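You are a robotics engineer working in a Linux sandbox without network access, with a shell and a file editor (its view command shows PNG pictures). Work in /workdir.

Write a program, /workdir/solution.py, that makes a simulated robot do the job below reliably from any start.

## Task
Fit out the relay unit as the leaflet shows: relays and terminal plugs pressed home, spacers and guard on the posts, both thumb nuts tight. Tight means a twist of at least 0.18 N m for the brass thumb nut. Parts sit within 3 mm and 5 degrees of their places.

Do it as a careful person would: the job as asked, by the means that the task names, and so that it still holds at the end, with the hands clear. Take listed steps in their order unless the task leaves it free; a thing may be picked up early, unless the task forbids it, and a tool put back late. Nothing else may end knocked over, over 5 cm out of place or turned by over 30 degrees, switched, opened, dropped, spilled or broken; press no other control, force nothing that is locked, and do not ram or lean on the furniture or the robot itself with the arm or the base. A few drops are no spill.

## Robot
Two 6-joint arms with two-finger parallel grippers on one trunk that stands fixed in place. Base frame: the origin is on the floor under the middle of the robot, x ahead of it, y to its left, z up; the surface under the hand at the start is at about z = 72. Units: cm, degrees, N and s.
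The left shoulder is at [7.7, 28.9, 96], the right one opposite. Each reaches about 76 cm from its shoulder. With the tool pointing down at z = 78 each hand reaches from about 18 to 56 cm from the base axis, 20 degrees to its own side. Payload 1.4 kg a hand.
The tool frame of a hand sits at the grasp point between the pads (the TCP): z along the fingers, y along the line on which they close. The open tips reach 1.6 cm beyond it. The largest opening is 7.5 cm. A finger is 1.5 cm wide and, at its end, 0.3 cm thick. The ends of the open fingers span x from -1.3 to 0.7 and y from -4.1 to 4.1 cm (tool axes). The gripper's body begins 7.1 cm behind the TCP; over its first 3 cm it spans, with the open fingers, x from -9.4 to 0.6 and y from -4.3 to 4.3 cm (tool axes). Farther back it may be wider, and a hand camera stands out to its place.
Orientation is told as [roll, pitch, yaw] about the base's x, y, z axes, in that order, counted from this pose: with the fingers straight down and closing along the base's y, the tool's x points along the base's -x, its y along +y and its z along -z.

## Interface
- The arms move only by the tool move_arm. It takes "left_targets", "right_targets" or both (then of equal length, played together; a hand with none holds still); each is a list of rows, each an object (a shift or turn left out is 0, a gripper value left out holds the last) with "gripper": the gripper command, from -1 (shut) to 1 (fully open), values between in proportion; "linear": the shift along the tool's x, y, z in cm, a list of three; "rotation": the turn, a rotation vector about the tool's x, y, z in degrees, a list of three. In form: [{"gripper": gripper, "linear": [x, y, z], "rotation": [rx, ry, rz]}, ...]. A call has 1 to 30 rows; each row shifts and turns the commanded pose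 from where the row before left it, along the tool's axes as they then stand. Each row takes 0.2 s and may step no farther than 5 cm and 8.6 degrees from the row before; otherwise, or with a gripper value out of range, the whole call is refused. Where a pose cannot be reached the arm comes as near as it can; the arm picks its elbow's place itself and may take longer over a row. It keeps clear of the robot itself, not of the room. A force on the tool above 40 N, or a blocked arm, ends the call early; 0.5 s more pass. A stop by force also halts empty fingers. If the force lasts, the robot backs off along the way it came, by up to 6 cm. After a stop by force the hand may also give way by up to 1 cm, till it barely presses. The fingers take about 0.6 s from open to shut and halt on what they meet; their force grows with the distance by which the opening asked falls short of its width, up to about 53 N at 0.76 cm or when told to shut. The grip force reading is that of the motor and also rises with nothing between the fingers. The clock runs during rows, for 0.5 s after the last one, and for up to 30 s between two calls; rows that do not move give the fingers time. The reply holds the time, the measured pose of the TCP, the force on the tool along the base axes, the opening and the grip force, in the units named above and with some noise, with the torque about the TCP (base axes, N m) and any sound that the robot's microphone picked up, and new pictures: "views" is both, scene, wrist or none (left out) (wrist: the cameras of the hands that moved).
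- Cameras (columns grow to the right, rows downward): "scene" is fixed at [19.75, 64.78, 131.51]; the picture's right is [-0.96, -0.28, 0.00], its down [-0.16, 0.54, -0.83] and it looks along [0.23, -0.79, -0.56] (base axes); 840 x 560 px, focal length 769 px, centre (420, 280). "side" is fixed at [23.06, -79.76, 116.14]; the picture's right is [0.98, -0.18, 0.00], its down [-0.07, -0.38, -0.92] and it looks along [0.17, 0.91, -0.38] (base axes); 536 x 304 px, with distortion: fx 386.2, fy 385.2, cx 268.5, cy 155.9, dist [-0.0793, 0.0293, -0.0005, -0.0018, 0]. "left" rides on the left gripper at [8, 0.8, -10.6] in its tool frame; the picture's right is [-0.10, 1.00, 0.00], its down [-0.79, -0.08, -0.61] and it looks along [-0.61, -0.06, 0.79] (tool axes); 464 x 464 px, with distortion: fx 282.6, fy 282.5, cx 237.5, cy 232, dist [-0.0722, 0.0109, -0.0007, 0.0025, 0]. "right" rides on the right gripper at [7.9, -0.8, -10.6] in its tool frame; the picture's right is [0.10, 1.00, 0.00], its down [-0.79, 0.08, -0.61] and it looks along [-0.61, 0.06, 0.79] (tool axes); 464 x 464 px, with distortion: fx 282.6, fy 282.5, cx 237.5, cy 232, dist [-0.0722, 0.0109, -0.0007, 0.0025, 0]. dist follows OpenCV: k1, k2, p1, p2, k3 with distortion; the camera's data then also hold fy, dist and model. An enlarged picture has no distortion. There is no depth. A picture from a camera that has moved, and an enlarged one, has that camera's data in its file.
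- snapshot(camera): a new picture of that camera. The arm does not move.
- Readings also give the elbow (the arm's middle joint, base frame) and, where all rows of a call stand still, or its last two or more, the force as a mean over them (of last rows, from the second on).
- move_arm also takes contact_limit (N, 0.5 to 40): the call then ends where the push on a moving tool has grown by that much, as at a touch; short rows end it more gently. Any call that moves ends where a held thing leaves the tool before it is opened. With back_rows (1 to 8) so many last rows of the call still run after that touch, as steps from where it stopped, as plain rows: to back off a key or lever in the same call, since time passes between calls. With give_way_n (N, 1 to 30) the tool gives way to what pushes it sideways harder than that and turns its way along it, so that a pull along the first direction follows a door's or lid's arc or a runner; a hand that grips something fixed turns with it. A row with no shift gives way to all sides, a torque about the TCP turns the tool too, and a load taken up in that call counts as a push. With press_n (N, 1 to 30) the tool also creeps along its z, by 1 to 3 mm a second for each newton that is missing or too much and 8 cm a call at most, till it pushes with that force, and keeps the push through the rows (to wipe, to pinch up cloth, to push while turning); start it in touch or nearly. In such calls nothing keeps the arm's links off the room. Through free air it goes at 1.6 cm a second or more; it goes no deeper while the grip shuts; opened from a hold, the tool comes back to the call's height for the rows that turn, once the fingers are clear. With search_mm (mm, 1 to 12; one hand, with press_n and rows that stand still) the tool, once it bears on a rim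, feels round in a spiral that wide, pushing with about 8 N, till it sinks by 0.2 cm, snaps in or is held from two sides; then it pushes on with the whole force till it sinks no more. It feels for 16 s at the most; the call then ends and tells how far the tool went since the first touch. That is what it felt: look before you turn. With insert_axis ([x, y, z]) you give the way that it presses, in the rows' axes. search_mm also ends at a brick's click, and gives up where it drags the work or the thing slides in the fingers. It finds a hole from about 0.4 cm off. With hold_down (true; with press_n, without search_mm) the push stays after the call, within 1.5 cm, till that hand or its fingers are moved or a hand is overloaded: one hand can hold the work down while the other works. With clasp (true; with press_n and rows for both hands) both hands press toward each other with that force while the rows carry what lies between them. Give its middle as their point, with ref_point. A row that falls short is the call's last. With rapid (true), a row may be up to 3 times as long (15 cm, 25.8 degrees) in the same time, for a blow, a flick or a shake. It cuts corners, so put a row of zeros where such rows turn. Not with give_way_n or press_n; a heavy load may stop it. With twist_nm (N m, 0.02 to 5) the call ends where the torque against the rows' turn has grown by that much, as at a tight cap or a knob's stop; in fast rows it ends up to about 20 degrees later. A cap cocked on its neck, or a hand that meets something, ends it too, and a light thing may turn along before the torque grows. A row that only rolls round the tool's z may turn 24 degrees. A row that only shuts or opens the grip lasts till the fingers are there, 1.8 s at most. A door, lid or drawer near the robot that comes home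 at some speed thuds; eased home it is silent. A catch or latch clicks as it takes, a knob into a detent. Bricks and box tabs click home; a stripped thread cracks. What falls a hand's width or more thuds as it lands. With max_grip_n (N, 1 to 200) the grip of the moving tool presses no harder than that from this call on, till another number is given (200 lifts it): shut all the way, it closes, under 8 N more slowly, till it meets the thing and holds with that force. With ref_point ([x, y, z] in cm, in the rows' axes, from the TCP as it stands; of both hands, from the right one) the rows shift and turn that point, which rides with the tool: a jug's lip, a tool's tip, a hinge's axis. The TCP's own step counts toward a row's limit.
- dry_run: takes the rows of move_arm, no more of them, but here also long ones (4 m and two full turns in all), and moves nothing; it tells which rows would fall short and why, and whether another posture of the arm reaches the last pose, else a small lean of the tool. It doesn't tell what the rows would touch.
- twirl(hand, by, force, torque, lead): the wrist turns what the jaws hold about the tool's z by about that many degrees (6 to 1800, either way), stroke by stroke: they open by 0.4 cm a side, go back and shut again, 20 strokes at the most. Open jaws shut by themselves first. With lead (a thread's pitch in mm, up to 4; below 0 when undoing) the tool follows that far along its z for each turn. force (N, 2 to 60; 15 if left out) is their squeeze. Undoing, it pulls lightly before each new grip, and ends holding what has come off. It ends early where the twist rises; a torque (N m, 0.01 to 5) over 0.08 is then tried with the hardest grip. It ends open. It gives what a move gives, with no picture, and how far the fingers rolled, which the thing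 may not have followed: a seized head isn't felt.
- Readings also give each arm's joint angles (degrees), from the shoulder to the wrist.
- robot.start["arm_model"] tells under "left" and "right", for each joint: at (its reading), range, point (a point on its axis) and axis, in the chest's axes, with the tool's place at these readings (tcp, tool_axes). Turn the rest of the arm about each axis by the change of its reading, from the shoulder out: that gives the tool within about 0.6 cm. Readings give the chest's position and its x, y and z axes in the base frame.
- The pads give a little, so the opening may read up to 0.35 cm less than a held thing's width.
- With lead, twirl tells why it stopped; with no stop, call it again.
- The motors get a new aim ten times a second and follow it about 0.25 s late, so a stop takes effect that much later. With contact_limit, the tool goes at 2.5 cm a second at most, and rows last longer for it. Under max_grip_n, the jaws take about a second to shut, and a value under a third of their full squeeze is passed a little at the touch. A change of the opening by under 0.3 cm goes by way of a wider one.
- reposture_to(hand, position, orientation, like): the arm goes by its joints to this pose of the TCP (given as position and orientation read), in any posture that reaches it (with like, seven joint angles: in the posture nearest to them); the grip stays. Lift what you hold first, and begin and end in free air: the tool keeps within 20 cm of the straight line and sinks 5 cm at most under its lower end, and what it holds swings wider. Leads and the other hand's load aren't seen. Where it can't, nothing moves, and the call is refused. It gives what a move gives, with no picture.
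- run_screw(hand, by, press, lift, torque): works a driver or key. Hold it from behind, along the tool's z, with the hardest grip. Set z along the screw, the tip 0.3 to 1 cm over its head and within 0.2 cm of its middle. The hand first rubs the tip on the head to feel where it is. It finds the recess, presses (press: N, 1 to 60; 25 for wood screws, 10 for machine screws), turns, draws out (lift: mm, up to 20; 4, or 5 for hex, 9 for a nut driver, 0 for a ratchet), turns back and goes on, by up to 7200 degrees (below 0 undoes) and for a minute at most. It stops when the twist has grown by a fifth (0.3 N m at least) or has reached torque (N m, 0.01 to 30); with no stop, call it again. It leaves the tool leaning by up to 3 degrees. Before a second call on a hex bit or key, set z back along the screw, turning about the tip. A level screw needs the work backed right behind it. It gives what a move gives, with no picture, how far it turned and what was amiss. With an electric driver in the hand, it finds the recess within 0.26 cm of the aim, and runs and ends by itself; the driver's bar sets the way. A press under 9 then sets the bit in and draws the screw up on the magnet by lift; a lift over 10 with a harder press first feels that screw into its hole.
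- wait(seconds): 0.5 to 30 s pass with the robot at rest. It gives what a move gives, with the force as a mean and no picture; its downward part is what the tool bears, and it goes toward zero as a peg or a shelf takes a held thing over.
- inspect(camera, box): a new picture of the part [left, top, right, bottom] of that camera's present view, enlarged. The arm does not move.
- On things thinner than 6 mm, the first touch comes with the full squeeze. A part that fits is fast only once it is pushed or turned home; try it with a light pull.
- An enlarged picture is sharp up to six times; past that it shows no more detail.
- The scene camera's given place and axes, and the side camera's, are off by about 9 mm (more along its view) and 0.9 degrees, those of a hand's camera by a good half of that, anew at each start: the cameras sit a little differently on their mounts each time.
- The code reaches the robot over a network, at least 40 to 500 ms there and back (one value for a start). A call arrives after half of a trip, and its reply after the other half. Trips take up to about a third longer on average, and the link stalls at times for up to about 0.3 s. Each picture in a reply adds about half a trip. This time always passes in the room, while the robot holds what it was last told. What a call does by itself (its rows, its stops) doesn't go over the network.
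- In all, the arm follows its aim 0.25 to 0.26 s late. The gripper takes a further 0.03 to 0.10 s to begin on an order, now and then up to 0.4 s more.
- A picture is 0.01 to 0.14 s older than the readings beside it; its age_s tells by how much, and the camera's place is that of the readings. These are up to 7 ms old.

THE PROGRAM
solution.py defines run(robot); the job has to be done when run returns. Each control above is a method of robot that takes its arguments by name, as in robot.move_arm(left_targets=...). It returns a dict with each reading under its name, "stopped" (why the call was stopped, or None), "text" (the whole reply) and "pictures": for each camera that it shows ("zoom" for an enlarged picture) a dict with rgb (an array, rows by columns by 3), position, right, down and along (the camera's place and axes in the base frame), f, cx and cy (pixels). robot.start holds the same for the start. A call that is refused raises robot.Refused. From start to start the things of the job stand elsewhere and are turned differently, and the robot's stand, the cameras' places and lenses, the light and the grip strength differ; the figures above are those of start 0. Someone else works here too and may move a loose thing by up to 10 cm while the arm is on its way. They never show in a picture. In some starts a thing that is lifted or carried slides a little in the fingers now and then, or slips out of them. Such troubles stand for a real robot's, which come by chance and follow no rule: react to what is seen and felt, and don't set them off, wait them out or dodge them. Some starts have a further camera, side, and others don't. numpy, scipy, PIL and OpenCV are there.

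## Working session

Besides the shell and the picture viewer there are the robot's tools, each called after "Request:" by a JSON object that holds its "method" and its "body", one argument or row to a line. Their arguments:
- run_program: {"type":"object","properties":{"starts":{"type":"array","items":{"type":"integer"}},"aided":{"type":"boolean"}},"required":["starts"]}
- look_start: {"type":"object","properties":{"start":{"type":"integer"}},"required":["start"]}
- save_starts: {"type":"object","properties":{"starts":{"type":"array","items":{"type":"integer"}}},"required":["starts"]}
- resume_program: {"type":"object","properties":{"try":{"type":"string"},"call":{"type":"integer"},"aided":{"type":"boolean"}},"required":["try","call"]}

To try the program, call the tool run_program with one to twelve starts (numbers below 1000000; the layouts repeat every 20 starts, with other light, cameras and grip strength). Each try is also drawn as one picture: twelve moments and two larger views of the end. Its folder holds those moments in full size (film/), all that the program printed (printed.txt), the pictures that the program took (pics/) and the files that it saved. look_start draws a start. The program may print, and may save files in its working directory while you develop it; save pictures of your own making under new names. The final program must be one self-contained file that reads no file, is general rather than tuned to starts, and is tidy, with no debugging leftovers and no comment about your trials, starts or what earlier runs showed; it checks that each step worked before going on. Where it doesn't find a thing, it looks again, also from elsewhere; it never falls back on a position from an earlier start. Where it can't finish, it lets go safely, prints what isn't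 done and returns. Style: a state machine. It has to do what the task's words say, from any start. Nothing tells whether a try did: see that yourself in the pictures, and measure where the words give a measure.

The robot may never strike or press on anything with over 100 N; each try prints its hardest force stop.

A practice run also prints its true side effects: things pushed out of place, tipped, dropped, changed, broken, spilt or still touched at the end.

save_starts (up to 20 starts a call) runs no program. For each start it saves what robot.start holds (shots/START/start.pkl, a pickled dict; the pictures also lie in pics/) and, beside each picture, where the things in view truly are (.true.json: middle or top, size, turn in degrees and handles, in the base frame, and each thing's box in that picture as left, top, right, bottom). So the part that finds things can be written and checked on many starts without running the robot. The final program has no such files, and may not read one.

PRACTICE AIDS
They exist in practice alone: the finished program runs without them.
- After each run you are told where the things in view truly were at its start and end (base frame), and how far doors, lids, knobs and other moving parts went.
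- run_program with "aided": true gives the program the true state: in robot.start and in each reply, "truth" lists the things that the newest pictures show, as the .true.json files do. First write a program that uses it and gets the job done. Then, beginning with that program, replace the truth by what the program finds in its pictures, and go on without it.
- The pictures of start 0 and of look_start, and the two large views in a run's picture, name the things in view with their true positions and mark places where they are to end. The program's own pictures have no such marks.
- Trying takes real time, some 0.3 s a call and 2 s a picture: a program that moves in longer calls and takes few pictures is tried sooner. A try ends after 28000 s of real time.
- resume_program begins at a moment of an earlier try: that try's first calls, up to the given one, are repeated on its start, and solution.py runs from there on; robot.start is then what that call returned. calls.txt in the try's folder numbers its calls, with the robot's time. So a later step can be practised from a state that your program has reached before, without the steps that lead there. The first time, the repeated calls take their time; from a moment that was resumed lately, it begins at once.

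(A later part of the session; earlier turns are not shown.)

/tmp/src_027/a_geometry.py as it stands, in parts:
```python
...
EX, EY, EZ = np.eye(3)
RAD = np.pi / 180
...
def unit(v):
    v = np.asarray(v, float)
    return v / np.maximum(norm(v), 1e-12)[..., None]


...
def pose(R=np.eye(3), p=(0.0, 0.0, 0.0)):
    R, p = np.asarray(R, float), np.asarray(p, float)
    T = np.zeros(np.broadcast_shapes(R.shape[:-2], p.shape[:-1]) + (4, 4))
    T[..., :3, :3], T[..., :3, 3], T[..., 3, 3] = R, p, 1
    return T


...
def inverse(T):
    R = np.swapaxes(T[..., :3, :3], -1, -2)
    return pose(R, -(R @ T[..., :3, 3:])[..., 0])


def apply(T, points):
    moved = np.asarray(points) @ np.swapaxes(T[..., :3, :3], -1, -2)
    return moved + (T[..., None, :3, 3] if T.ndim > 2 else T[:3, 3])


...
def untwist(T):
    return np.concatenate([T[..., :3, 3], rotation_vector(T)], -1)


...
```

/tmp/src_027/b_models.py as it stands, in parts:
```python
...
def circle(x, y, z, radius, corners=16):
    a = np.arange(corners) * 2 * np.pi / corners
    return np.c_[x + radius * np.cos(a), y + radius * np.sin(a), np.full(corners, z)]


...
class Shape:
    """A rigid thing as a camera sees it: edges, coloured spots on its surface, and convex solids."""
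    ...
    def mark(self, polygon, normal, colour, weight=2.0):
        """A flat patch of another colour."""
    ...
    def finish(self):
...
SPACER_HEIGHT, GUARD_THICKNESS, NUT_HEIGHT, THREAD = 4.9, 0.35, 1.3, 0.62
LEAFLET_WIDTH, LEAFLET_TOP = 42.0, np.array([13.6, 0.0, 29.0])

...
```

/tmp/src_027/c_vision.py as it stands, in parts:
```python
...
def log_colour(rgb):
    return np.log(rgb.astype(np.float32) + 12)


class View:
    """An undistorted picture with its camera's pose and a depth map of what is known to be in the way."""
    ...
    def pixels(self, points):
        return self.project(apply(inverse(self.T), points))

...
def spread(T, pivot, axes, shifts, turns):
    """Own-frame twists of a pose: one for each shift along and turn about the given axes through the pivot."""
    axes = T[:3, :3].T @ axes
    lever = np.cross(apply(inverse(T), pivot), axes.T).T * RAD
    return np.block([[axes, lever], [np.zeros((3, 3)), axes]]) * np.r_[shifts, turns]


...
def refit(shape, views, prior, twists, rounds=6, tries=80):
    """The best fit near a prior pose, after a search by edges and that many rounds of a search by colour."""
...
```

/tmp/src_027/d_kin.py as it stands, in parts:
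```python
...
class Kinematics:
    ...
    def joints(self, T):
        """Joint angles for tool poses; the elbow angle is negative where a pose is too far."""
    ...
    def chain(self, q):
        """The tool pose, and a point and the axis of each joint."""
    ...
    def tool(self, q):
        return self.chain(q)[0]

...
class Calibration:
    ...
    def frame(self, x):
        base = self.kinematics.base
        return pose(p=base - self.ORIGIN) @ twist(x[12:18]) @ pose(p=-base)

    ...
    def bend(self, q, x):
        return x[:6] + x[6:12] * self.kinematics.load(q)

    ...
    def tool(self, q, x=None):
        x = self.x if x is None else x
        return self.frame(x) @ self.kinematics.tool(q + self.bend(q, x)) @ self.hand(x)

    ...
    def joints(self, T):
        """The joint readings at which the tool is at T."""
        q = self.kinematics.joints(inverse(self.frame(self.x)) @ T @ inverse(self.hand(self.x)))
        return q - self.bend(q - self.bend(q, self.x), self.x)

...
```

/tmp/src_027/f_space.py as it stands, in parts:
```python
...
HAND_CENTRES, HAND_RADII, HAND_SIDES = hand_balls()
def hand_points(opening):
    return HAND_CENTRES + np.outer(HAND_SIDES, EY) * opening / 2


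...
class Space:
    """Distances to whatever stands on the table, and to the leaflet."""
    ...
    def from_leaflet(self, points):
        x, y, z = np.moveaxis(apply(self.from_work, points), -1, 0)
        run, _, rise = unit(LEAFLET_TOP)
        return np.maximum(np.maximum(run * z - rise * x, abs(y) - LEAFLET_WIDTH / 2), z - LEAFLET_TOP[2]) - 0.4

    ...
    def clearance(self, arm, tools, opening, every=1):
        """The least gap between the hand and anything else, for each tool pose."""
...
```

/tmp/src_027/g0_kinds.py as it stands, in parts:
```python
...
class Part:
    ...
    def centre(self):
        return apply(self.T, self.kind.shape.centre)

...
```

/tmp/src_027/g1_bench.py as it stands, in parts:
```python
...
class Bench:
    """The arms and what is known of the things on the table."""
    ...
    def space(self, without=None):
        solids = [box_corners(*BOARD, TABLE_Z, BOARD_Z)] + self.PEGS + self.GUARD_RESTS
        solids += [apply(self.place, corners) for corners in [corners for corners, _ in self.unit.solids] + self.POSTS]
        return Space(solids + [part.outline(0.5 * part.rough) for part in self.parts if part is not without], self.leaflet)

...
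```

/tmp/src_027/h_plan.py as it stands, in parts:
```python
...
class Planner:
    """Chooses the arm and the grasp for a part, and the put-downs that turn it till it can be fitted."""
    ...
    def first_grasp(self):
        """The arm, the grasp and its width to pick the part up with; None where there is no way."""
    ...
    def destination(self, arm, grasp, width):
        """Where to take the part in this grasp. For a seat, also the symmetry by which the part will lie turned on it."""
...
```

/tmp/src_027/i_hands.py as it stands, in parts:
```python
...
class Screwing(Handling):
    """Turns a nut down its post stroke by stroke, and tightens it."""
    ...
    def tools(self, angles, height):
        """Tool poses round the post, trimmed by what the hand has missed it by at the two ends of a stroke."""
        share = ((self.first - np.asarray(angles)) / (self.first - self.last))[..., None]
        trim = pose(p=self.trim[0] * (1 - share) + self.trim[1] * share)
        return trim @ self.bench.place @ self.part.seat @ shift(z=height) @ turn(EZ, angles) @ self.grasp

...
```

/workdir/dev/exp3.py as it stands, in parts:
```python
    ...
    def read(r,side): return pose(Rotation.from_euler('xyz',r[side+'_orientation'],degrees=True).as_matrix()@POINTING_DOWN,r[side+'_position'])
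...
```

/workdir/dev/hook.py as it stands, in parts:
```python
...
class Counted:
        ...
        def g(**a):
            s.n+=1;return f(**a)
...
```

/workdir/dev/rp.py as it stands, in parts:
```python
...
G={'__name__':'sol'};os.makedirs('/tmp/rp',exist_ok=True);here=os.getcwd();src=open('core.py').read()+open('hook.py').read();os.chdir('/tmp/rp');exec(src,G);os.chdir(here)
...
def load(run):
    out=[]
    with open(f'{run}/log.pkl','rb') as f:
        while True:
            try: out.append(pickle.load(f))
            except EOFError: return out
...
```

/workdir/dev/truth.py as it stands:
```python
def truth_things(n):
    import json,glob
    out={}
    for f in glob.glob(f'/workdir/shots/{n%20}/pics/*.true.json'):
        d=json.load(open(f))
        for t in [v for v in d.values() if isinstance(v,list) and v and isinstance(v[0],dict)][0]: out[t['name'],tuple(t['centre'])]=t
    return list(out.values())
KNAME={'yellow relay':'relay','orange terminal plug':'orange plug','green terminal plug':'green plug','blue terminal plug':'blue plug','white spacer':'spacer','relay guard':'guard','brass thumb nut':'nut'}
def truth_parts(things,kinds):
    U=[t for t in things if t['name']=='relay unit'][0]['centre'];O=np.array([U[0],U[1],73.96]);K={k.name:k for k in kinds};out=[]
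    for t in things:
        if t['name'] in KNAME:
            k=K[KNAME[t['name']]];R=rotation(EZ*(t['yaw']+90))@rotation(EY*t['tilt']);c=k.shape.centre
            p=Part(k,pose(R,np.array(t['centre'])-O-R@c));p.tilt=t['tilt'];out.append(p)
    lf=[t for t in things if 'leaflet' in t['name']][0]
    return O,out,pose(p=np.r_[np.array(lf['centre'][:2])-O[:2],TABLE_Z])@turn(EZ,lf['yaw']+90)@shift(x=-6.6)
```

```bash
cd /workdir/dev && python3 t30.py ../runs/027_start235 | cut -c1-200 && cat > t31.py <<'E'
from rp import *
import re,json,cv2
def camera_pose(p): return pose(Rotation.from_matrix(np.array([p["right"],p["down"],p["along"]]).T).as_matrix(),p["position"])
class R:
    start=pickle.load(open('/workdir/shots/235/start.pkl','rb'))
b=Bench(R());Le,L,O,C=pickle.load(open('/tmp/t30.pkl','rb'));arm=b.arms[0]
arm.calibration.x,arm.calibration.mount,m0=C[0]
qs=[arm.kinematics.joints(camera_pose(json.load(open('../runs/027_start235/pics/%d_zoom.json'%k)))@inverse(m0)) for k in (310,312,314)]
for name,LL in (('est',Le),('true',L)):
    sp=Space([],LL)
    for a,c in zip(qs,qs[1:]):
        path=np.linspace(a,c,12);T=arm.calibration.tool(path)
        d=sp.from_leaflet(apply(T,hand_points(7.5)))-HAND_RADII
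        print(name,d.min(1).round(1),sp.clearance(arm,T,7.5).round(1))
T=arm.calibration.tool(qs[1]);print(T)
ims=[]
for f,k in (('314_scene',3),('315_side',5)):
    p=json.load(open('../runs/028_start235/pics/%s.json'%f));im=cv2.imread('../runs/028_start235/pics/%s.png'%f)
    p['rgb']=im[:,:,::-1].copy();v=View(p,pose(p=-O)@camera_pose(p),None)
    im=cv2.resize(im,None,fx=k,fy=k,interpolation=cv2.INTER_CUBIC)
    def px(P):
        X=apply(inverse(v.T),P);u=X[:,:2]/X[:,2:]
        if 'dist' in p: r2=(u*u).sum(1,keepdims=True);u=u*(1+p['dist'][0]*r2+p['dist'][1]*r2*r2)
        return ((u*p['f']+(p['cx'],p['cy']))*k),X[:,2]
    U,Z=px(apply(T,hand_points(7.5)))
    for u,z,r in zip(U,Z,HAND_RADII): cv2.circle(im,tuple(u.astype(int)),max(1,int(r*p['f']/z*k)),(0,255,0),1)
    cs=px(apply(L,np.array([-21*EY,21*EY,21*EY+LEAFLET_TOP,LEAFLET_TOP-21*EY])))[0].astype(np.int32)
    cv2.polylines(im,[cs],True,(0,0,255),1)
    c=U.mean(0).astype(int);x0,y0=max(c[0]-400,0),max(c[1]-420,0)
    ims.append(cv2.resize(im[y0:y0+760,x0:x0+760],(760,760)))
cv2.imwrite('../view/a.png',np.hstack(ims))
E
python3 t31.py
```

```text
pic 0 right unit [-3.95 -6.43 0.62 2.83 -1.83 -5.40] sup 0.93 match 0.71 seen 999 surprise 3.6 cpu 0.07
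pic 1 right unit [0.12 0.01 0.10 0.26 -0.09 -0.27] sup 0.92 match 0.66 seen 1035 surprise 1.6 cpu 0.29
pic 2 right unit [0.04 -0.17 -0.02 -0.05 -0.01 -0.08] sup 0.91 match 0.65 seen 706 surprise 0.9 cpu 0.25
pic 3 right unit [-0.03 0.01 0.06 -0.01 -0.08 0.09] sup 0.96 match 0.65 seen 980 surprise 0.8 cpu 0.28
pic 4 right unit [-0.12 0.24 0.03 0.20 0.01 0.00] sup 0.92 match 0.75 seen 762 surprise 1.1 cpu 0.26
pic 5 right unit [-0.04 -0.15 -0.01 -0.27 0.10 0.04] sup 0.91 match 0.73 seen 821 surprise 1.1 cpu 0.27
pic 6 right unit [0.08 -0.09 -0.04 -0.05 0.10 -0.02] sup 0.97 match 0.71 seen 865 surprise 1.3 cpu 0.27
mount True [0.32 -0.51 0.16 0.53 0.24 0.14] x [0.05 0.63 0.06 1.96 -1.72 -4.88 -0.00 0.07 0.20 0.49 0.06 -0.00 5.53 8.02 -0.64 -0.22 -0.83 0.23]
pic 0 left unit [-4.70 -9.08 0.58 -2.60 -0.95 -1.23] sup 0.91 match 0.70 seen 980 surprise 2.6 cpu 0.07
pic 1 left unit [0.09 0.05 -0.10 0.06 0.22 -0.03] sup 0.91 match 0.67 seen 794 surprise 0.9 cpu 0.25
pic 2 left unit [0.21 0.15 0.03 -0.02 -0.09 0.16] sup 0.90 match 0.67 seen 823 surprise 1.5 cpu 0.26
pic 3 left unit [0.30 0.19 -0.04 0.13 -0.27 0.17] sup 0.92 match 0.73 seen 978 surprise 2.7 cpu 0.28
pic 4 left unit [0.01 -0.16 -0.05 -0.05 0.05 -0.06] sup 0.90 match 0.70 seen 826 surprise 1.0 cpu 0.27
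pic 5 left unit [0.30 0.18 -0.04 0.48 0.06 -0.02] sup 0.84 match 0.72 seen 789 surprise 2.0 cpu 0.27
pic 6 left unit [0.33 -0.02 -0.01 -0.07 0.02 0.04] sup 0.93 match 0.65 seen 844 surprise 3.3 cpu 0.27
mount True [0.32 -0.03 -0.81 0.23 -0.03 -0.37] x [-0.33 0.60 0.05 1.68 2.70 -1.37 -0.00 0.06 0.20 0.53 0.17 0.00 5.39 6.98 -0.82 -0.44 -0.76 -0.36]
leaflet [8.38 -8.02 -1.96 0.02 -0.02 1.80] sup 0.72 match 0.43
true [8.40 -7.83 -1.96 0.00 0.00 2.00] est [8.38 -8.02 -1.96 0.02 -0.02 1.80]
est [10.10 9.30 8.30 7.50 6.60 5.80 5.00 4.30 3.70 3.00 2.50 1.90] [7.40 7.40 7.40 7.40 6.60 5.80 5.00 4.30 3.70 3.00 2.50 1.90]
est [1.90 1.90 2.00 2.10 2.30 2.50 2.90 3.30 3.80 4.30 4.90 5.60] [1.90 1.90 2.00 2.10 2.30 2.50 2.90 3.30 3.80 4.30 4.90 5.60]
true [10.20 9.40 8.40 7.50 6.70 5.90 5.10 4.40 3.70 3.10 2.60 2.00] [7.40 7.40 7.40 7.40 6.70 5.90 5.10 4.40 3.70 3.10 2.60 2.00]
true [2.00 2.00 2.00 2.20 2.40 2.60 3.00 3.40 3.80 4.40 5.00 5.70] [2.00 2.00 2.00 2.20 2.40 2.60 3.00 3.40 3.80 4.40 5.00 5.70]
[[-0.79 -0.61 0.07 6.58]
 [-0.61 0.79 0.05 -28.35]
 [-0.08 -0.00 -1.00 16.64]
 [0.00 0.00 0.00 1.00]]
```

View /workdir/view/a.png

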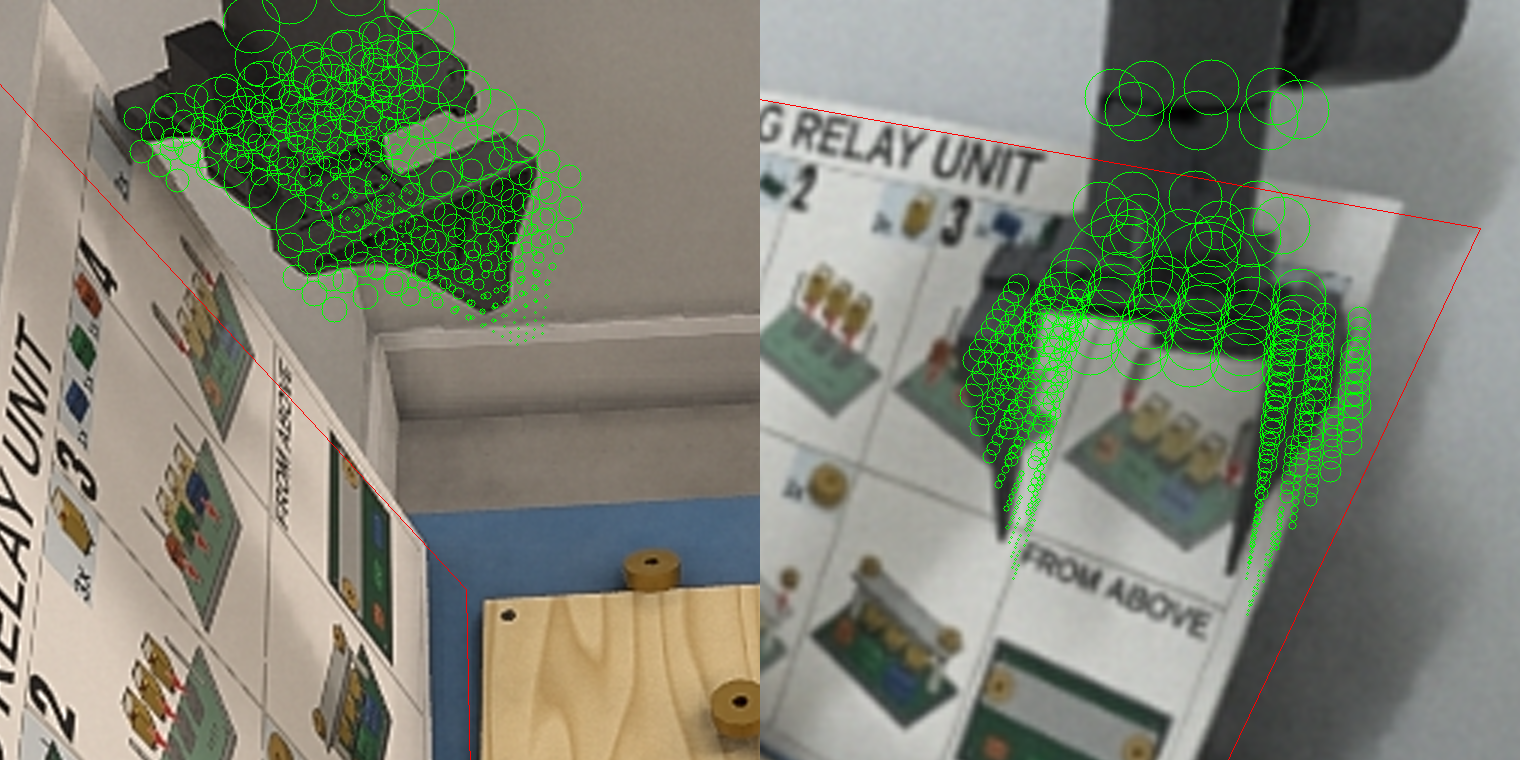

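```bash
cd /workdir/dev && cat > t32.py <<'E'
"lean of the leaflet from the fixed cameras, each placed by the board and table corners it sees"
from rp import *
import json,cv2
exec(open('truth.py').read())
def camera_pose(p): return pose(Rotation.from_matrix(np.array([p["right"],p["down"],p["along"]]).T).as_matrix(),p["position"])
class R:
    start=pickle.load(open('/workdir/shots/1/start.pkl','rb'))
b=Bench(R());ims=[]
for n in (235,0,4,7,11,18):
    O,parts,L=truth_parts(truth_things(n),b.kinds)
    p=json.load(open(f'../shots/{n}/pics/000_scene.json'));im=cv2.imread(f'../shots/{n}/pics/000_scene.png');p['rgb']=im[:,:,::-1].copy()
    v=View(p,pose(p=-O)@camera_pose(p),np.median(log_colour(p['rgb']),axis=(0,1))*0+np.log(70))
    tw=spread(np.eye(4),v.T[:3,3],v.T[:3,:3],(0.9,0.9,1.5),(1,1,1))
    fit=refit(b.fixture,[v],np.eye(4),tw,0);v.T=inverse(fit.T)@v.T
    k=1
    for run,col in ((13.6,(0,0,255)),(10.5,(0,255,0))):
        top=np.array([run,0,29.0])
        cv2.polylines(im,[(v.pixels(apply(L,np.array([-21*EY,21*EY,21*EY+top,top-21*EY])))*16).astype(np.int32)],True,col,1,cv2.LINE_AA,4)
    print(n,'sup %.2f'%fit.support);ims.append(cv2.resize(im,(750,500),interpolation=cv2.INTER_AREA))
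cv2.imwrite('../view/a.png',np.vstack([np.hstack(ims[i:i+2]) for i in (0,2,4)]))
E
python3 t32.py
```

```text
235 sup 0.87
0 sup 0.90
4 sup 0.88
7 sup 0.87
11 sup 0.83
18 sup 0.90
```

View /workdir/view/a.png

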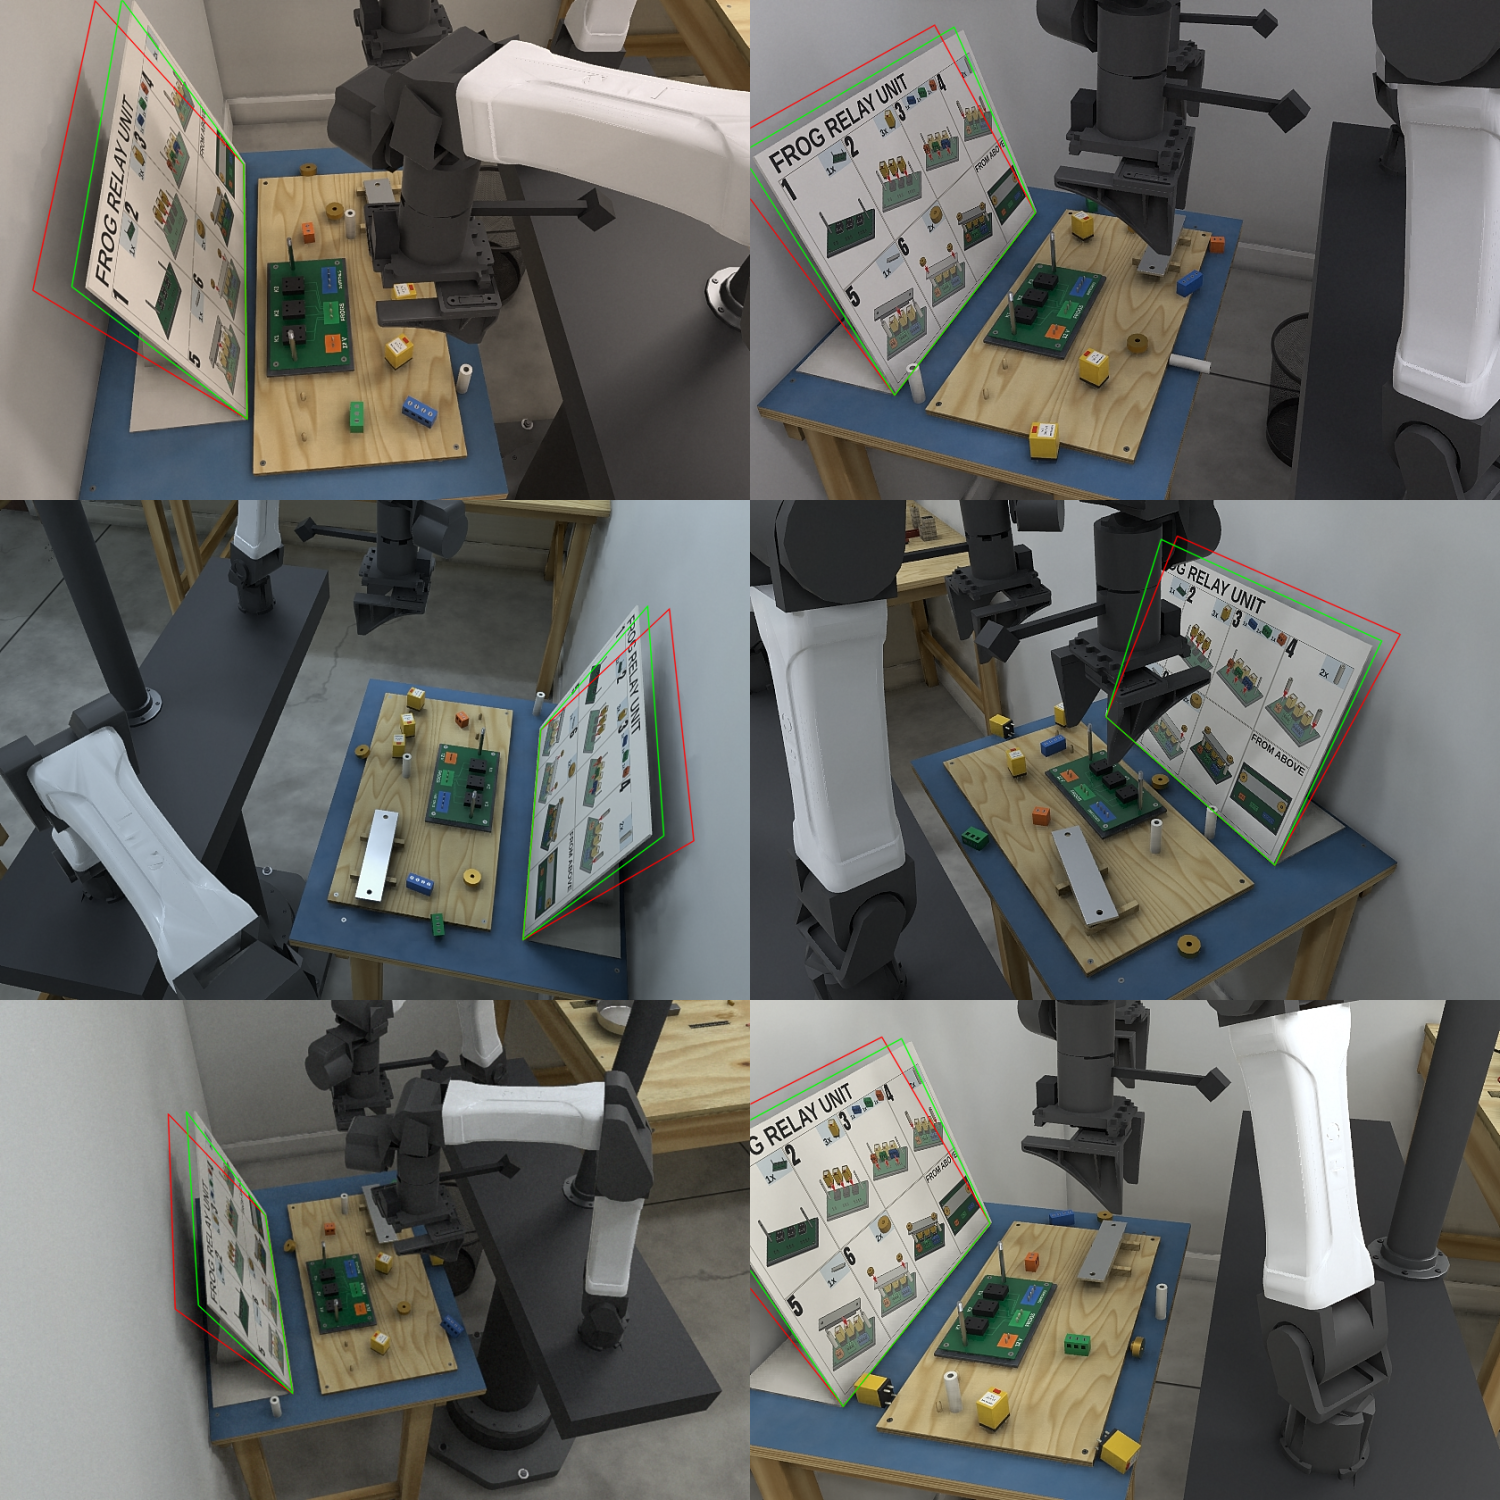

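```bash
cd /workdir/dev && cat > t33.py <<'E'
from rp import *
import json,cv2
exec(open('truth.py').read())
def camera_pose(p): return pose(Rotation.from_matrix(np.array([p["right"],p["down"],p["along"]]).T).as_matrix(),p["position"])
class R:
    start=pickle.load(open('/workdir/shots/1/start.pkl','rb'))
b=Bench(R())
s=Shape(0.7);top=np.array([9.4,0,29.0]);nn=unit(np.cross(top,EY));s.mark([-21*EY,21*EY,21*EY+top,top-21*EY],nn,None);s.finish()
for n in range(20):
    O,parts,L=truth_parts(truth_things(n),b.kinds)
    p=json.load(open(f'../shots/{n}/pics/000_scene.json'));im=cv2.imread(f'../shots/{n}/pics/000_scene.png');p['rgb']=im[:,:,::-1].copy()
    v=View(p,pose(p=-O)@camera_pose(p),np.zeros(3)+np.log(70))
    fit=refit(b.fixture,[v],np.eye(4),spread(np.eye(4),v.T[:3,3],v.T[:3,:3],(0.9,0.9,1.5),(1,1,1)),0);v.T=inverse(fit.T)@v.T
    f=refit(s,[v],L,np.diag([0.3,0.3,0.05,0.2,2,0.5]),0)
    print(n,'sup %.2f'%f.support,untwist(inverse(L)@f.T),'top',apply(inverse(L)@f.T,top))
E
python3 t33.py; grep -l "first_grasp" *.py
```

```text
0 sup 0.81 [-0.06 0.37 -0.03 -0.02 -1.81 -0.02] top [8.42 0.38 29.25]
1 sup 0.97 [-0.17 -0.76 -0.02 0.45 0.24 0.17] top [9.35 -0.96 28.94]
2 sup 0.65 [-0.07 -0.32 -0.02 0.06 -1.37 0.46] top [8.63 -0.28 29.20]
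3 sup 0.78 [-0.04 -0.14 -0.02 -0.05 -1.51 -0.26] top [8.59 -0.16 29.22]
4 sup 0.99 [-0.19 0.27 0.02 0.14 -0.02 0.30] top [9.20 0.25 29.03]
5 sup 0.99 [-0.20 -0.55 0.03 0.02 0.20 -0.15] top [9.31 -0.58 28.99]
6 sup 0.97 [-0.22 -0.18 0.02 -0.08 0.42 -0.19] top [9.39 -0.17 28.95]
7 sup 0.60 [-0.07 -0.35 -0.02 0.12 -2.32 0.05] top [8.15 -0.40 29.33]
8 sup 0.99 [-0.18 0.07 -0.00 -0.36 -0.09 0.14] top [9.17 0.28 29.01]
9 sup 0.60 [-0.10 -0.11 -0.02 0.00 0.02 -0.10] top [9.31 -0.13 28.97]
10 sup 1.00 [-0.16 0.13 0.03 0.13 0.21 0.57] top [9.35 0.16 28.99]
11 sup 0.96 [-0.27 -0.07 0.00 -0.14 0.37 -0.22] top [9.32 -0.03 28.94]
12 sup 0.96 [-0.19 -0.23 0.03 -0.14 0.19 0.10] top [9.31 -0.15 29.00]
13 sup 0.99 [-0.12 -0.23 0.02 -0.14 0.16 0.16] top [9.36 -0.13 29.00]
14 sup 0.94 [-0.21 -0.27 0.03 0.01 0.38 -0.13] top [9.38 -0.29 28.96]
15 sup 0.70 [-0.04 0.27 0.02 0.22 0.09 0.08] top [9.40 0.17 29.00]
16 sup 0.90 [-0.12 0.23 -0.02 -0.09 -0.79 -0.06] top [8.88 0.27 29.11]
17 sup 1.00 [-0.18 -0.14 0.02 -0.18 0.47 -0.42] top [9.46 -0.12 28.94]
18 sup 0.82 [-0.06 0.46 -0.07 0.19 -1.91 -0.17] top [8.37 0.34 29.23]
19 sup 0.98 [-0.24 -0.21 0.03 -0.03 0.28 -0.49] top [9.31 -0.28 28.98]
core.py
exp2.py
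exp4.py
exp5.py
exp6.py
t16.py
```

```bash
cd /workdir && sed -i 's/np.array(\[13.6, 0.0, 29.0\])/np.array([8.8, 0.0, 29.0])/' src/b_models.py && grep -n LEAFLET_TOP src/*.py && cd dev && python3 build.py && cat t16.py && (timeout 560 python3 t27.py '026_*' all > a.txt & timeout 560 python3 t27.py '025_*' all > b.txt; wait; cat a.txt b.txt | cut -c1-260)
```

```text
src/b_models.py:148:LEAFLET_WIDTH, LEAFLET_TOP = 42.0, np.array([8.8, 0.0, 29.0])
src/b_models.py:238:    up = unit(LEAFLET_TOP)
src/b_models.py:248:    corners = np.array([edge + side * half * EY for edge in (0 * up, LEAFLET_TOP, 15 * EX) for side in (-1, 1)])
src/c_vision.py:101:        M, normal = inverse(leaflet) @ self.T, np.cross(LEAFLET_TOP, EY)
src/c_vision.py:104:        pale |= (abs(y) < LEAFLET_WIDTH / 2 + 0.9) & (z > -0.3) & (z < LEAFLET_TOP[2])
src/f_space.py:72:        run, _, rise = unit(LEAFLET_TOP)
src/f_space.py:73:        return np.maximum(np.maximum(run * z - rise * x, abs(y) - LEAFLET_WIDTH / 2), z - LEAFLET_TOP[2]) - 0.4
from dv import *
exec(open('truth.py').read())
import sys
kinds=list_kinds();print([len(k.grasps) for k in kinds])
class R: pass
def lean(T): return -np.arcsin(T[2,0])/RAD
def yaw(T): return np.arctan2(-T[0,1],T[1,1])/RAD
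for n in map(int,sys.argv[1:]):
    r=R();r.start=pickle.load(open(f'../shots/{n}/start.pkl','rb'));b=Bench(r);O,b.parts,b.leaflet=truth_parts(truth_things(n),kinds)
    for a in b.arms: a.calibration.ORIGIN=O
    print('layout',n)
    for k in kinds:
        for seat in k.seats:
            p=[p for p in b.parts if p.kind is k and p.seat is None][0];t=time.time();s=f'{k.name} {p.centre} tilt {p.tilt}:'
            for it in range(4):
                p.troubles=0;p.rough=False;pl=Planner(b,p,[seat]);g=pl.first_grasp()
                while g is None and p.troubles<2: p.troubles+=1;s+=" T%d"%p.troubles;g=pl.first_grasp()
                if g is None: s+=' NONE';break
                T,S=pl.destination(*g);fin=S is not None;A,B=p.T@g[1],T@(S if fin else np.eye(4))@g[1];s+=f' | {pl.total:.1f} {g[0].side[0]} w{g[2]:.1f} ({yaw(A):.0f},{lean(A):.0f})->({yaw(B):.0f},{lean(B):.0f})';p.T=T
                if fin: break
                s+=f' at {T[:2,3]}'
            p.T=p.seat=seat;print(s,'%.1fs'%(time.time()-t))
026_start201 L[-0.10 -0.03 0.01] sup 0.72 match 0.53 cpu 1.2 | off:  | extra:  cpu 5.1 
026_start202 L[-0.11 -0.05 0.55] sup 0.80 match 0.60 cpu 1.4 | off: guard [0.21 0.12 -0.97] | extra:  cpu 4.9 
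026_start205 L[-0.07 0.03 -0.03] sup 0.76 match 0.48 cpu 1.2 | off:  | extra:  cpu 5.3 
026_start207 L[-0.09 -0.00 0.01] sup 0.77 match 0.55 cpu 1.2 | off:  | extra:  cpu 5.6 
026_start208 L[-0.13 -0.02 0.23] sup 0.84 match 0.61 cpu 1.2 | off:  | extra:  cpu 5.8 
026_start209 L[-0.04 -1.09 0.34] sup 0.70 match 0.26 cpu 1.3 | off:  | extra:  cpu 5.0 
026_start211 L[-0.12 0.01 -0.09] sup 0.74 match 0.60 cpu 1.3 | off:  | extra:  cpu 5.0 
026_start213 L[0.01 -0.03 0.26] sup 0.78 match 0.53 cpu 1.1 | off:  | extra:  cpu 5.4 
026_start214 L[-0.03 0.07 0.00] sup 0.79 match 0.61 cpu 1.2 | off:  | extra:  cpu 5.2 
026_start216 L[-0.05 0.06 -0.05] sup 0.78 match 0.43 cpu 1.2 | off:  | extra:  cpu 5.3 
026_start217 L[-0.06 0.04 -0.25] sup 0.80 match 0.33 cpu 1.3 | off:  | extra:  cpu 5.1 
026_start219 L[-0.13 0.01 -0.36] sup 0.73 match 0.58 cpu 1.3 | off:  | extra:  cpu 5.2 
025_start180 L[-0.09 -0.03 -0.06] sup 0.77 match 0.55 cpu 1.2 | off:  | extra:  cpu 5.3 
025_start183 L[-0.09 0.03 -0.08] sup 0.73 match 0.46 cpu 1.3 | off:  | extra:  cpu 5.4 
025_start184 L[-0.06 0.03 0.33] sup 0.76 match 0.60 cpu 1.3 | off:  | extra:  cpu 5.6 
025_start185 L[-0.07 -0.01 0.02] sup 0.76 match 0.47 cpu 1.2 | off: relay [0.66 -0.62 -0.85] | extra:  cpu 5.3 
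025_start186 L[0.04 0.12 -0.08] sup 0.76 match 0.35 cpu 1.1 | off: spacer [0.56 0.36 -0.66] | extra:  cpu 4.8 
025_start187 L[-0.13 -0.02 -0.01] sup 0.77 match 0.54 cpu 1.4 | off:  | extra:  cpu 5.8 
025_start189 L[-0.09 -0.06 0.13] sup 0.70 match 0.35 cpu 1.4 | off:  | extra:  cpu 5.1 
025_start190 L[-0.08 -0.06 0.38] sup 0.81 match 0.58 cpu 1.3 | off:  | extra:  cpu 5.2 
025_start191 L[-0.10 0.01 0.04] sup 0.75 match 0.60 cpu 1.2 | off:  | extra:  cpu 5.4 
025_start192 L[-0.07 -0.00 0.31] sup 0.72 match 0.55 cpu 1.3 | off:  | extra:  cpu 5.4 
025_start195 L[-0.02 0.12 -0.21] sup 0.77 match 0.43 cpu 1.2 | off:  | extra:  cpu 4.8 
025_start198 L[-0.10 0.07 -0.44] sup 0.69 match 0.44 cpu 1.1 | off:  | extra:  cpu 4.5 
```

```bash
cd /workdir/dev && cat > t34.py <<'E'
"plans for all parts of a layout with a given lean of the leaflet"
from rp import *
exec(open('truth.py').read())
G['LEAFLET_TOP']=np.array([float(sys.argv[1]),0,29.0])
class R: pass
def lean(T): return -np.arcsin(T[2,0])/RAD
def yaw(T): return np.arctan2(-T[0,1],T[1,1])/RAD
for n in map(int,sys.argv[2:]):
    r=R();r.start=pickle.load(open(f'../shots/{n}/start.pkl','rb'));b=Bench(r);O,b.parts,b.leaflet=truth_parts(truth_things(n),b.kinds)
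    for a in b.arms: a.calibration.ORIGIN=O
    out=[];downs=0
    for k in b.kinds:
        for seat in k.seats:
            p=[p for p in b.parts if p.kind is k and p.seat is None][0];s=f'{k.name} {p.centre.round(0)} tilt {p.tilt}:';odd=False
            for it in range(4):
                p.troubles=0;p.rough=False;pl=Planner(b,p,[seat]);g=pl.first_grasp()
                while g is None and p.troubles<2: p.troubles+=1;s+=" T%d"%p.troubles;odd=True;g=pl.first_grasp()
                if g is None: s+=' NONE';break
                T,S=pl.destination(*g);fin=S is not None;A,B=p.T@g[1],T@(S if fin else np.eye(4))@g[1]
                lf=min((pl.space.from_leaflet(apply(X,hand_points(7.5)))-HAND_RADII).min() for X in (A,B))
                s+=f' | {g[0].side[0]} ({yaw(A):.0f},{lean(A):.0f})->({yaw(B):.0f},{lean(B):.0f}) lf {lf:.1f}';p.T=T;odd|=lf<1.5
                if fin: break
                downs+=1
            p.T=p.seat=seat
            if odd: out.append(s)
            if k.name=='nut':
                sc=Screwing(b,p);tools=sc.tools(np.linspace(sc.first,sc.last,13),0.3)
                lf=(sc.space.from_leaflet(apply(tools,hand_points(4.4)))-HAND_RADII).min()
                if lf<2 or sc.first-sc.last<120: out.append(f'screw {sc.arm.side} {sc.first} {sc.last} lean {lean(sc.grasp):.0f} lf {lf:.1f}')
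    print('layout',n,'putdowns',downs,''.join('\n    '+s for s in out),flush=True)
E
(timeout 570 python3 t34.py 8.8 $(seq 0 9) > a.txt 2>&1 & timeout 570 python3 t34.py 8.8 $(seq 10 19) > b.txt 2>&1; wait; cat a.txt b.txt | cut -c1-220)
```

```text
layout 0 putdowns 4 
    orange plug [-19.00 -22.00 -1.00] tilt 0: | r (13,10)->(-30,10) lf 0.9 | r (60,20)->(-0,20) lf 2.6
layout 1 putdowns 5 
    relay [9.00 2.00 -1.00] tilt 90: | r (70,40)->(60,40) lf -1.3 | l (-120,-30)->(-90,60) lf 19.8 | l (-90,20)->(-0,20) lf 6.3
    green plug [3.00 14.00 -0.00] tilt 0: | l (39,10)->(-0,10) lf 0.8 | l (-90,20)->(-0,20) lf 10.3
layout 2 putdowns 2 
layout 3 putdowns 5 
    relay [11.00 16.00 -1.00] tilt 90: | r (15,50)->(60,50) lf -0.5 | l (60,-30)->(30,60) lf 9.0 | l (-60,30)->(-90,30) lf 5.3
    relay [4.00 -16.00 1.00] tilt 0: | r (-44,20)->(60,20) lf 0.6 | r (-30,20)->(90,20) lf 3.2
layout 4 putdowns 0 
    spacer [11.00 21.00 0.00] tilt 0: | l (36,30)->(-90,30) lf -0.6
layout 5 putdowns 0 
    relay [9.00 10.00 0.00] tilt 0: | l (-10,30)->(-90,30) lf 0.2
layout 6 putdowns 4 
    relay [10.00 15.00 -1.00] tilt 90: | l (2,30)->(30,30) lf 0.7 | l (-150,-30)->(-0,60) lf 19.8 | r (-0,20)->(-0,20) lf 7.1
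    screw left 20.0 -80.0 lean 35 lf 8.7
layout 7 putdowns 4 
    relay [4.00 19.00 1.00] tilt 0: | l (18,10)->(-90,10) lf 0.8 | r (90,20)->(-0,20) lf 6.5
    spacer [8.00 -15.00 0.00] tilt 0: | r (17,30)->(90,30) lf 0.3
    nut [9.00 -2.00 -1.00] tilt 0: T1 T2 | r (-0,30)->(45,30) lf 0.8
layout 8 putdowns 3 
    nut [8.00 -16.00 -1.00] tilt 19: T1 T2 | r (-17,36)->(30,20) lf 1.4
layout 9 putdowns 3 
    relay [9.00 16.00 -1.00] tilt 90: | l (27,50)->(-150,-40) lf 0.9 | l (30,20)->(-0,20) lf 6.2
layout 10 putdowns 5 
    green plug [8.00 12.00 -0.00] tilt 24: | l (-63,26)->(-60,50) lf -1.3 | r (30,20)->(90,20) lf 5.0
layout 11 putdowns 3 
    spacer [15.00 22.00 0.00] tilt 0: | l (-77,50)->(-90,50) lf 1.3 | r (60,20)->(90,20) lf 6.0
    nut [8.00 -13.00 -1.00] tilt 44: T1 T2 | r (-60,24)->(135,-20) lf -1.5
layout 12 putdowns 0 
    blue plug [6.00 -17.00 -0.00] tilt 0: | r (23,20)->(90,20) lf 0.5
layout 13 putdowns 0 
    blue plug [7.00 -23.00 -0.00] tilt 0: | r (-106,-10)->(90,-10) lf -0.1
layout 14 putdowns 0 
    screw right 80.0 -20.0 lean 35 lf 6.6
layout 15 putdowns 1 
    relay [-20.00 -5.00 -1.00] tilt 90: | r (84,40)->(-120,-50) lf 3.2 | r (60,20)->(-0,20) lf 0.3
    nut [-1.00 -26.00 -1.00] tilt 18: | r (28,4)->(15,20) lf 0.1
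    screw right 80.0 -40.0 lean 5 lf 0.5
    nut [-4.00 -17.00 -0.00] tilt 0: | r (3,10)->(30,10) lf 0.1
    screw right -240.0 -360.0 lean 5 lf 0.1
layout 16 putdowns 1 
    relay [4.00 12.00 1.00] tilt 0: | r (43,30)->(-0,30) lf 1.4
    orange plug [6.00 -11.00 -0.00] tilt 0: T1 T2 | r (-3,20)->(-30,20) lf -0.3 | r (60,20)->(-0,20) lf 4.4
    blue plug [2.00 21.00 -0.00] tilt 20: | l (26,10)->(-0,30) lf 0.9
    nut [3.00 -29.00 -1.00] tilt 0: | r (-18,10)->(30,10) lf 0.3
layout 17 putdowns 0 
    nut [2.00 -16.00 -0.00] tilt 0: | r (71,20)->(15,20) lf -0.1
    screw right 80.0 -40.0 lean 5 lf 0.1
    nut [-18.00 -4.00 -1.00] tilt 20: T1 T2 | r (14,-10)->(30,10) lf 0.6
    screw right 50.0 -70.0 lean 5 lf 0.5
layout 18 putdowns 4 
    relay [9.00 16.00 -1.00] tilt 90: | l (-5,30)->(-60,30) lf 1.3 | l (-60,50)->(60,-40) lf 13.3 | l (-120,20)->(-0,20) lf 6.2
layout 19 putdowns 1 
    green plug [2.00 -26.00 -0.00] tilt 25: | r (-12,-5)->(-0,20) lf 0.5
    spacer [8.00 10.00 0.00] tilt 0: | l (14,30)->(-90,30) lf -0.0
```

```bash
cd /workdir/dev && cat > t31.py <<'E'
from rp import *
import re,json,cv2
def camera_pose(p): return pose(Rotation.from_matrix(np.array([p["right"],p["down"],p["along"]]).T).as_matrix(),p["position"])
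class R:
    start=pickle.load(open('/workdir/shots/235/start.pkl','rb'))
b=Bench(R());Le,L,O,C=pickle.load(open('/tmp/t30.pkl','rb'))
for arm,c in zip(b.arms,C): arm.calibration.x,arm.calibration.mount,arm.m0=c
q0=[a.q for a in b.arms];arm=b.arms[0]
q1=arm.kinematics.joints(camera_pose(json.load(open('../runs/027_start235/pics/312_zoom.json')))@inverse(arm.m0))
def cam(name):
    p=dict(R.start['pictures'][name])
    if 'dist' in p:
        K=np.array([[p['f'],0,p['cx']-.5],[0,p['fy'],p['cy']-.5],[0,0,1]]);K2=K.copy();K2[1,1]=p['f']
        und=lambda im:cv2.undistort(im,K,np.array(p['dist']),None,K2)
    else: und=lambda im:im
    p['rgb']=und(p['rgb']);v=View(p,pose(p=-O)@camera_pose(p),np.zeros(3)+np.log(70))
    fit=refit(b.fixture,[v],np.eye(4),spread(np.eye(4),v.T[:3,3],v.T[:3,:3],(0.9,0.9,1.5),(1,1,1)),0);v.T=inverse(fit.T)@v.T;print(name,fit.support)
    return v,und
ims=[]
for name,f,k in (('scene','314_scene',3),('side','315_side',5)):
    v,und=cam(name)
    for im,a,q in ((v.rgb[:,:,::-1].copy(),b.arms[name=='scene'],q0[name=='scene']),(und(cv2.imread('../runs/028_start235/pics/%s.png'%f)),arm,q1)):
        im=cv2.resize(im,None,fx=k,fy=k,interpolation=cv2.INTER_CUBIC);im=(255*(im/255.)**0.6).astype(np.uint8)
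        T=a.calibration.tool(q);_,J,A=a.kinematics.chain(q+a.calibration.bend(q,a.calibration.x))
        P=np.r_[apply(T,hand_points(7.5)),[apply(a.calibration.frame(a.calibration.x),J[4]+7*A[4])]];Z=apply(inverse(v.T),P)[:,2];U=(v.pixels(P)+.5)*k
        M=np.zeros(im.shape[:2],np.uint8)
        for u,z,r in zip(U,Z,np.r_[HAND_RADII,3.5]): cv2.circle(M,tuple(u.astype(int)),max(1,int(r*v.f/z*k)),255,-1)
        M=cv2.morphologyEx(M,cv2.MORPH_CLOSE,np.ones((17,17)))
        cv2.drawContours(im,cv2.findContours(M,cv2.RETR_LIST,cv2.CHAIN_APPROX_NONE)[0],-1,(0,255,0),1)
        cv2.polylines(im,[((v.pixels(apply(L,np.array([-21*EY,21*EY,21*EY+LEAFLET_TOP,LEAFLET_TOP-21*EY])))+.5)*k).astype(np.int32)],True,(0,0,255),1)
        c=((U.min(0)+U.max(0))/2).astype(int);x0,y0=max(c[0]-480,0),max(c[1]-480,0)
        ims.append(cv2.resize(im[y0:y0+960,x0:x0+960],(760,760),interpolation=cv2.INTER_AREA))
cv2.imwrite('../view/a.png',np.vstack([np.hstack(ims[:2]),np.hstack(ims[2:])]))
E
python3 t31.py
```

```text
scene 0.8655152803459021
side 0.8291256941567083
```

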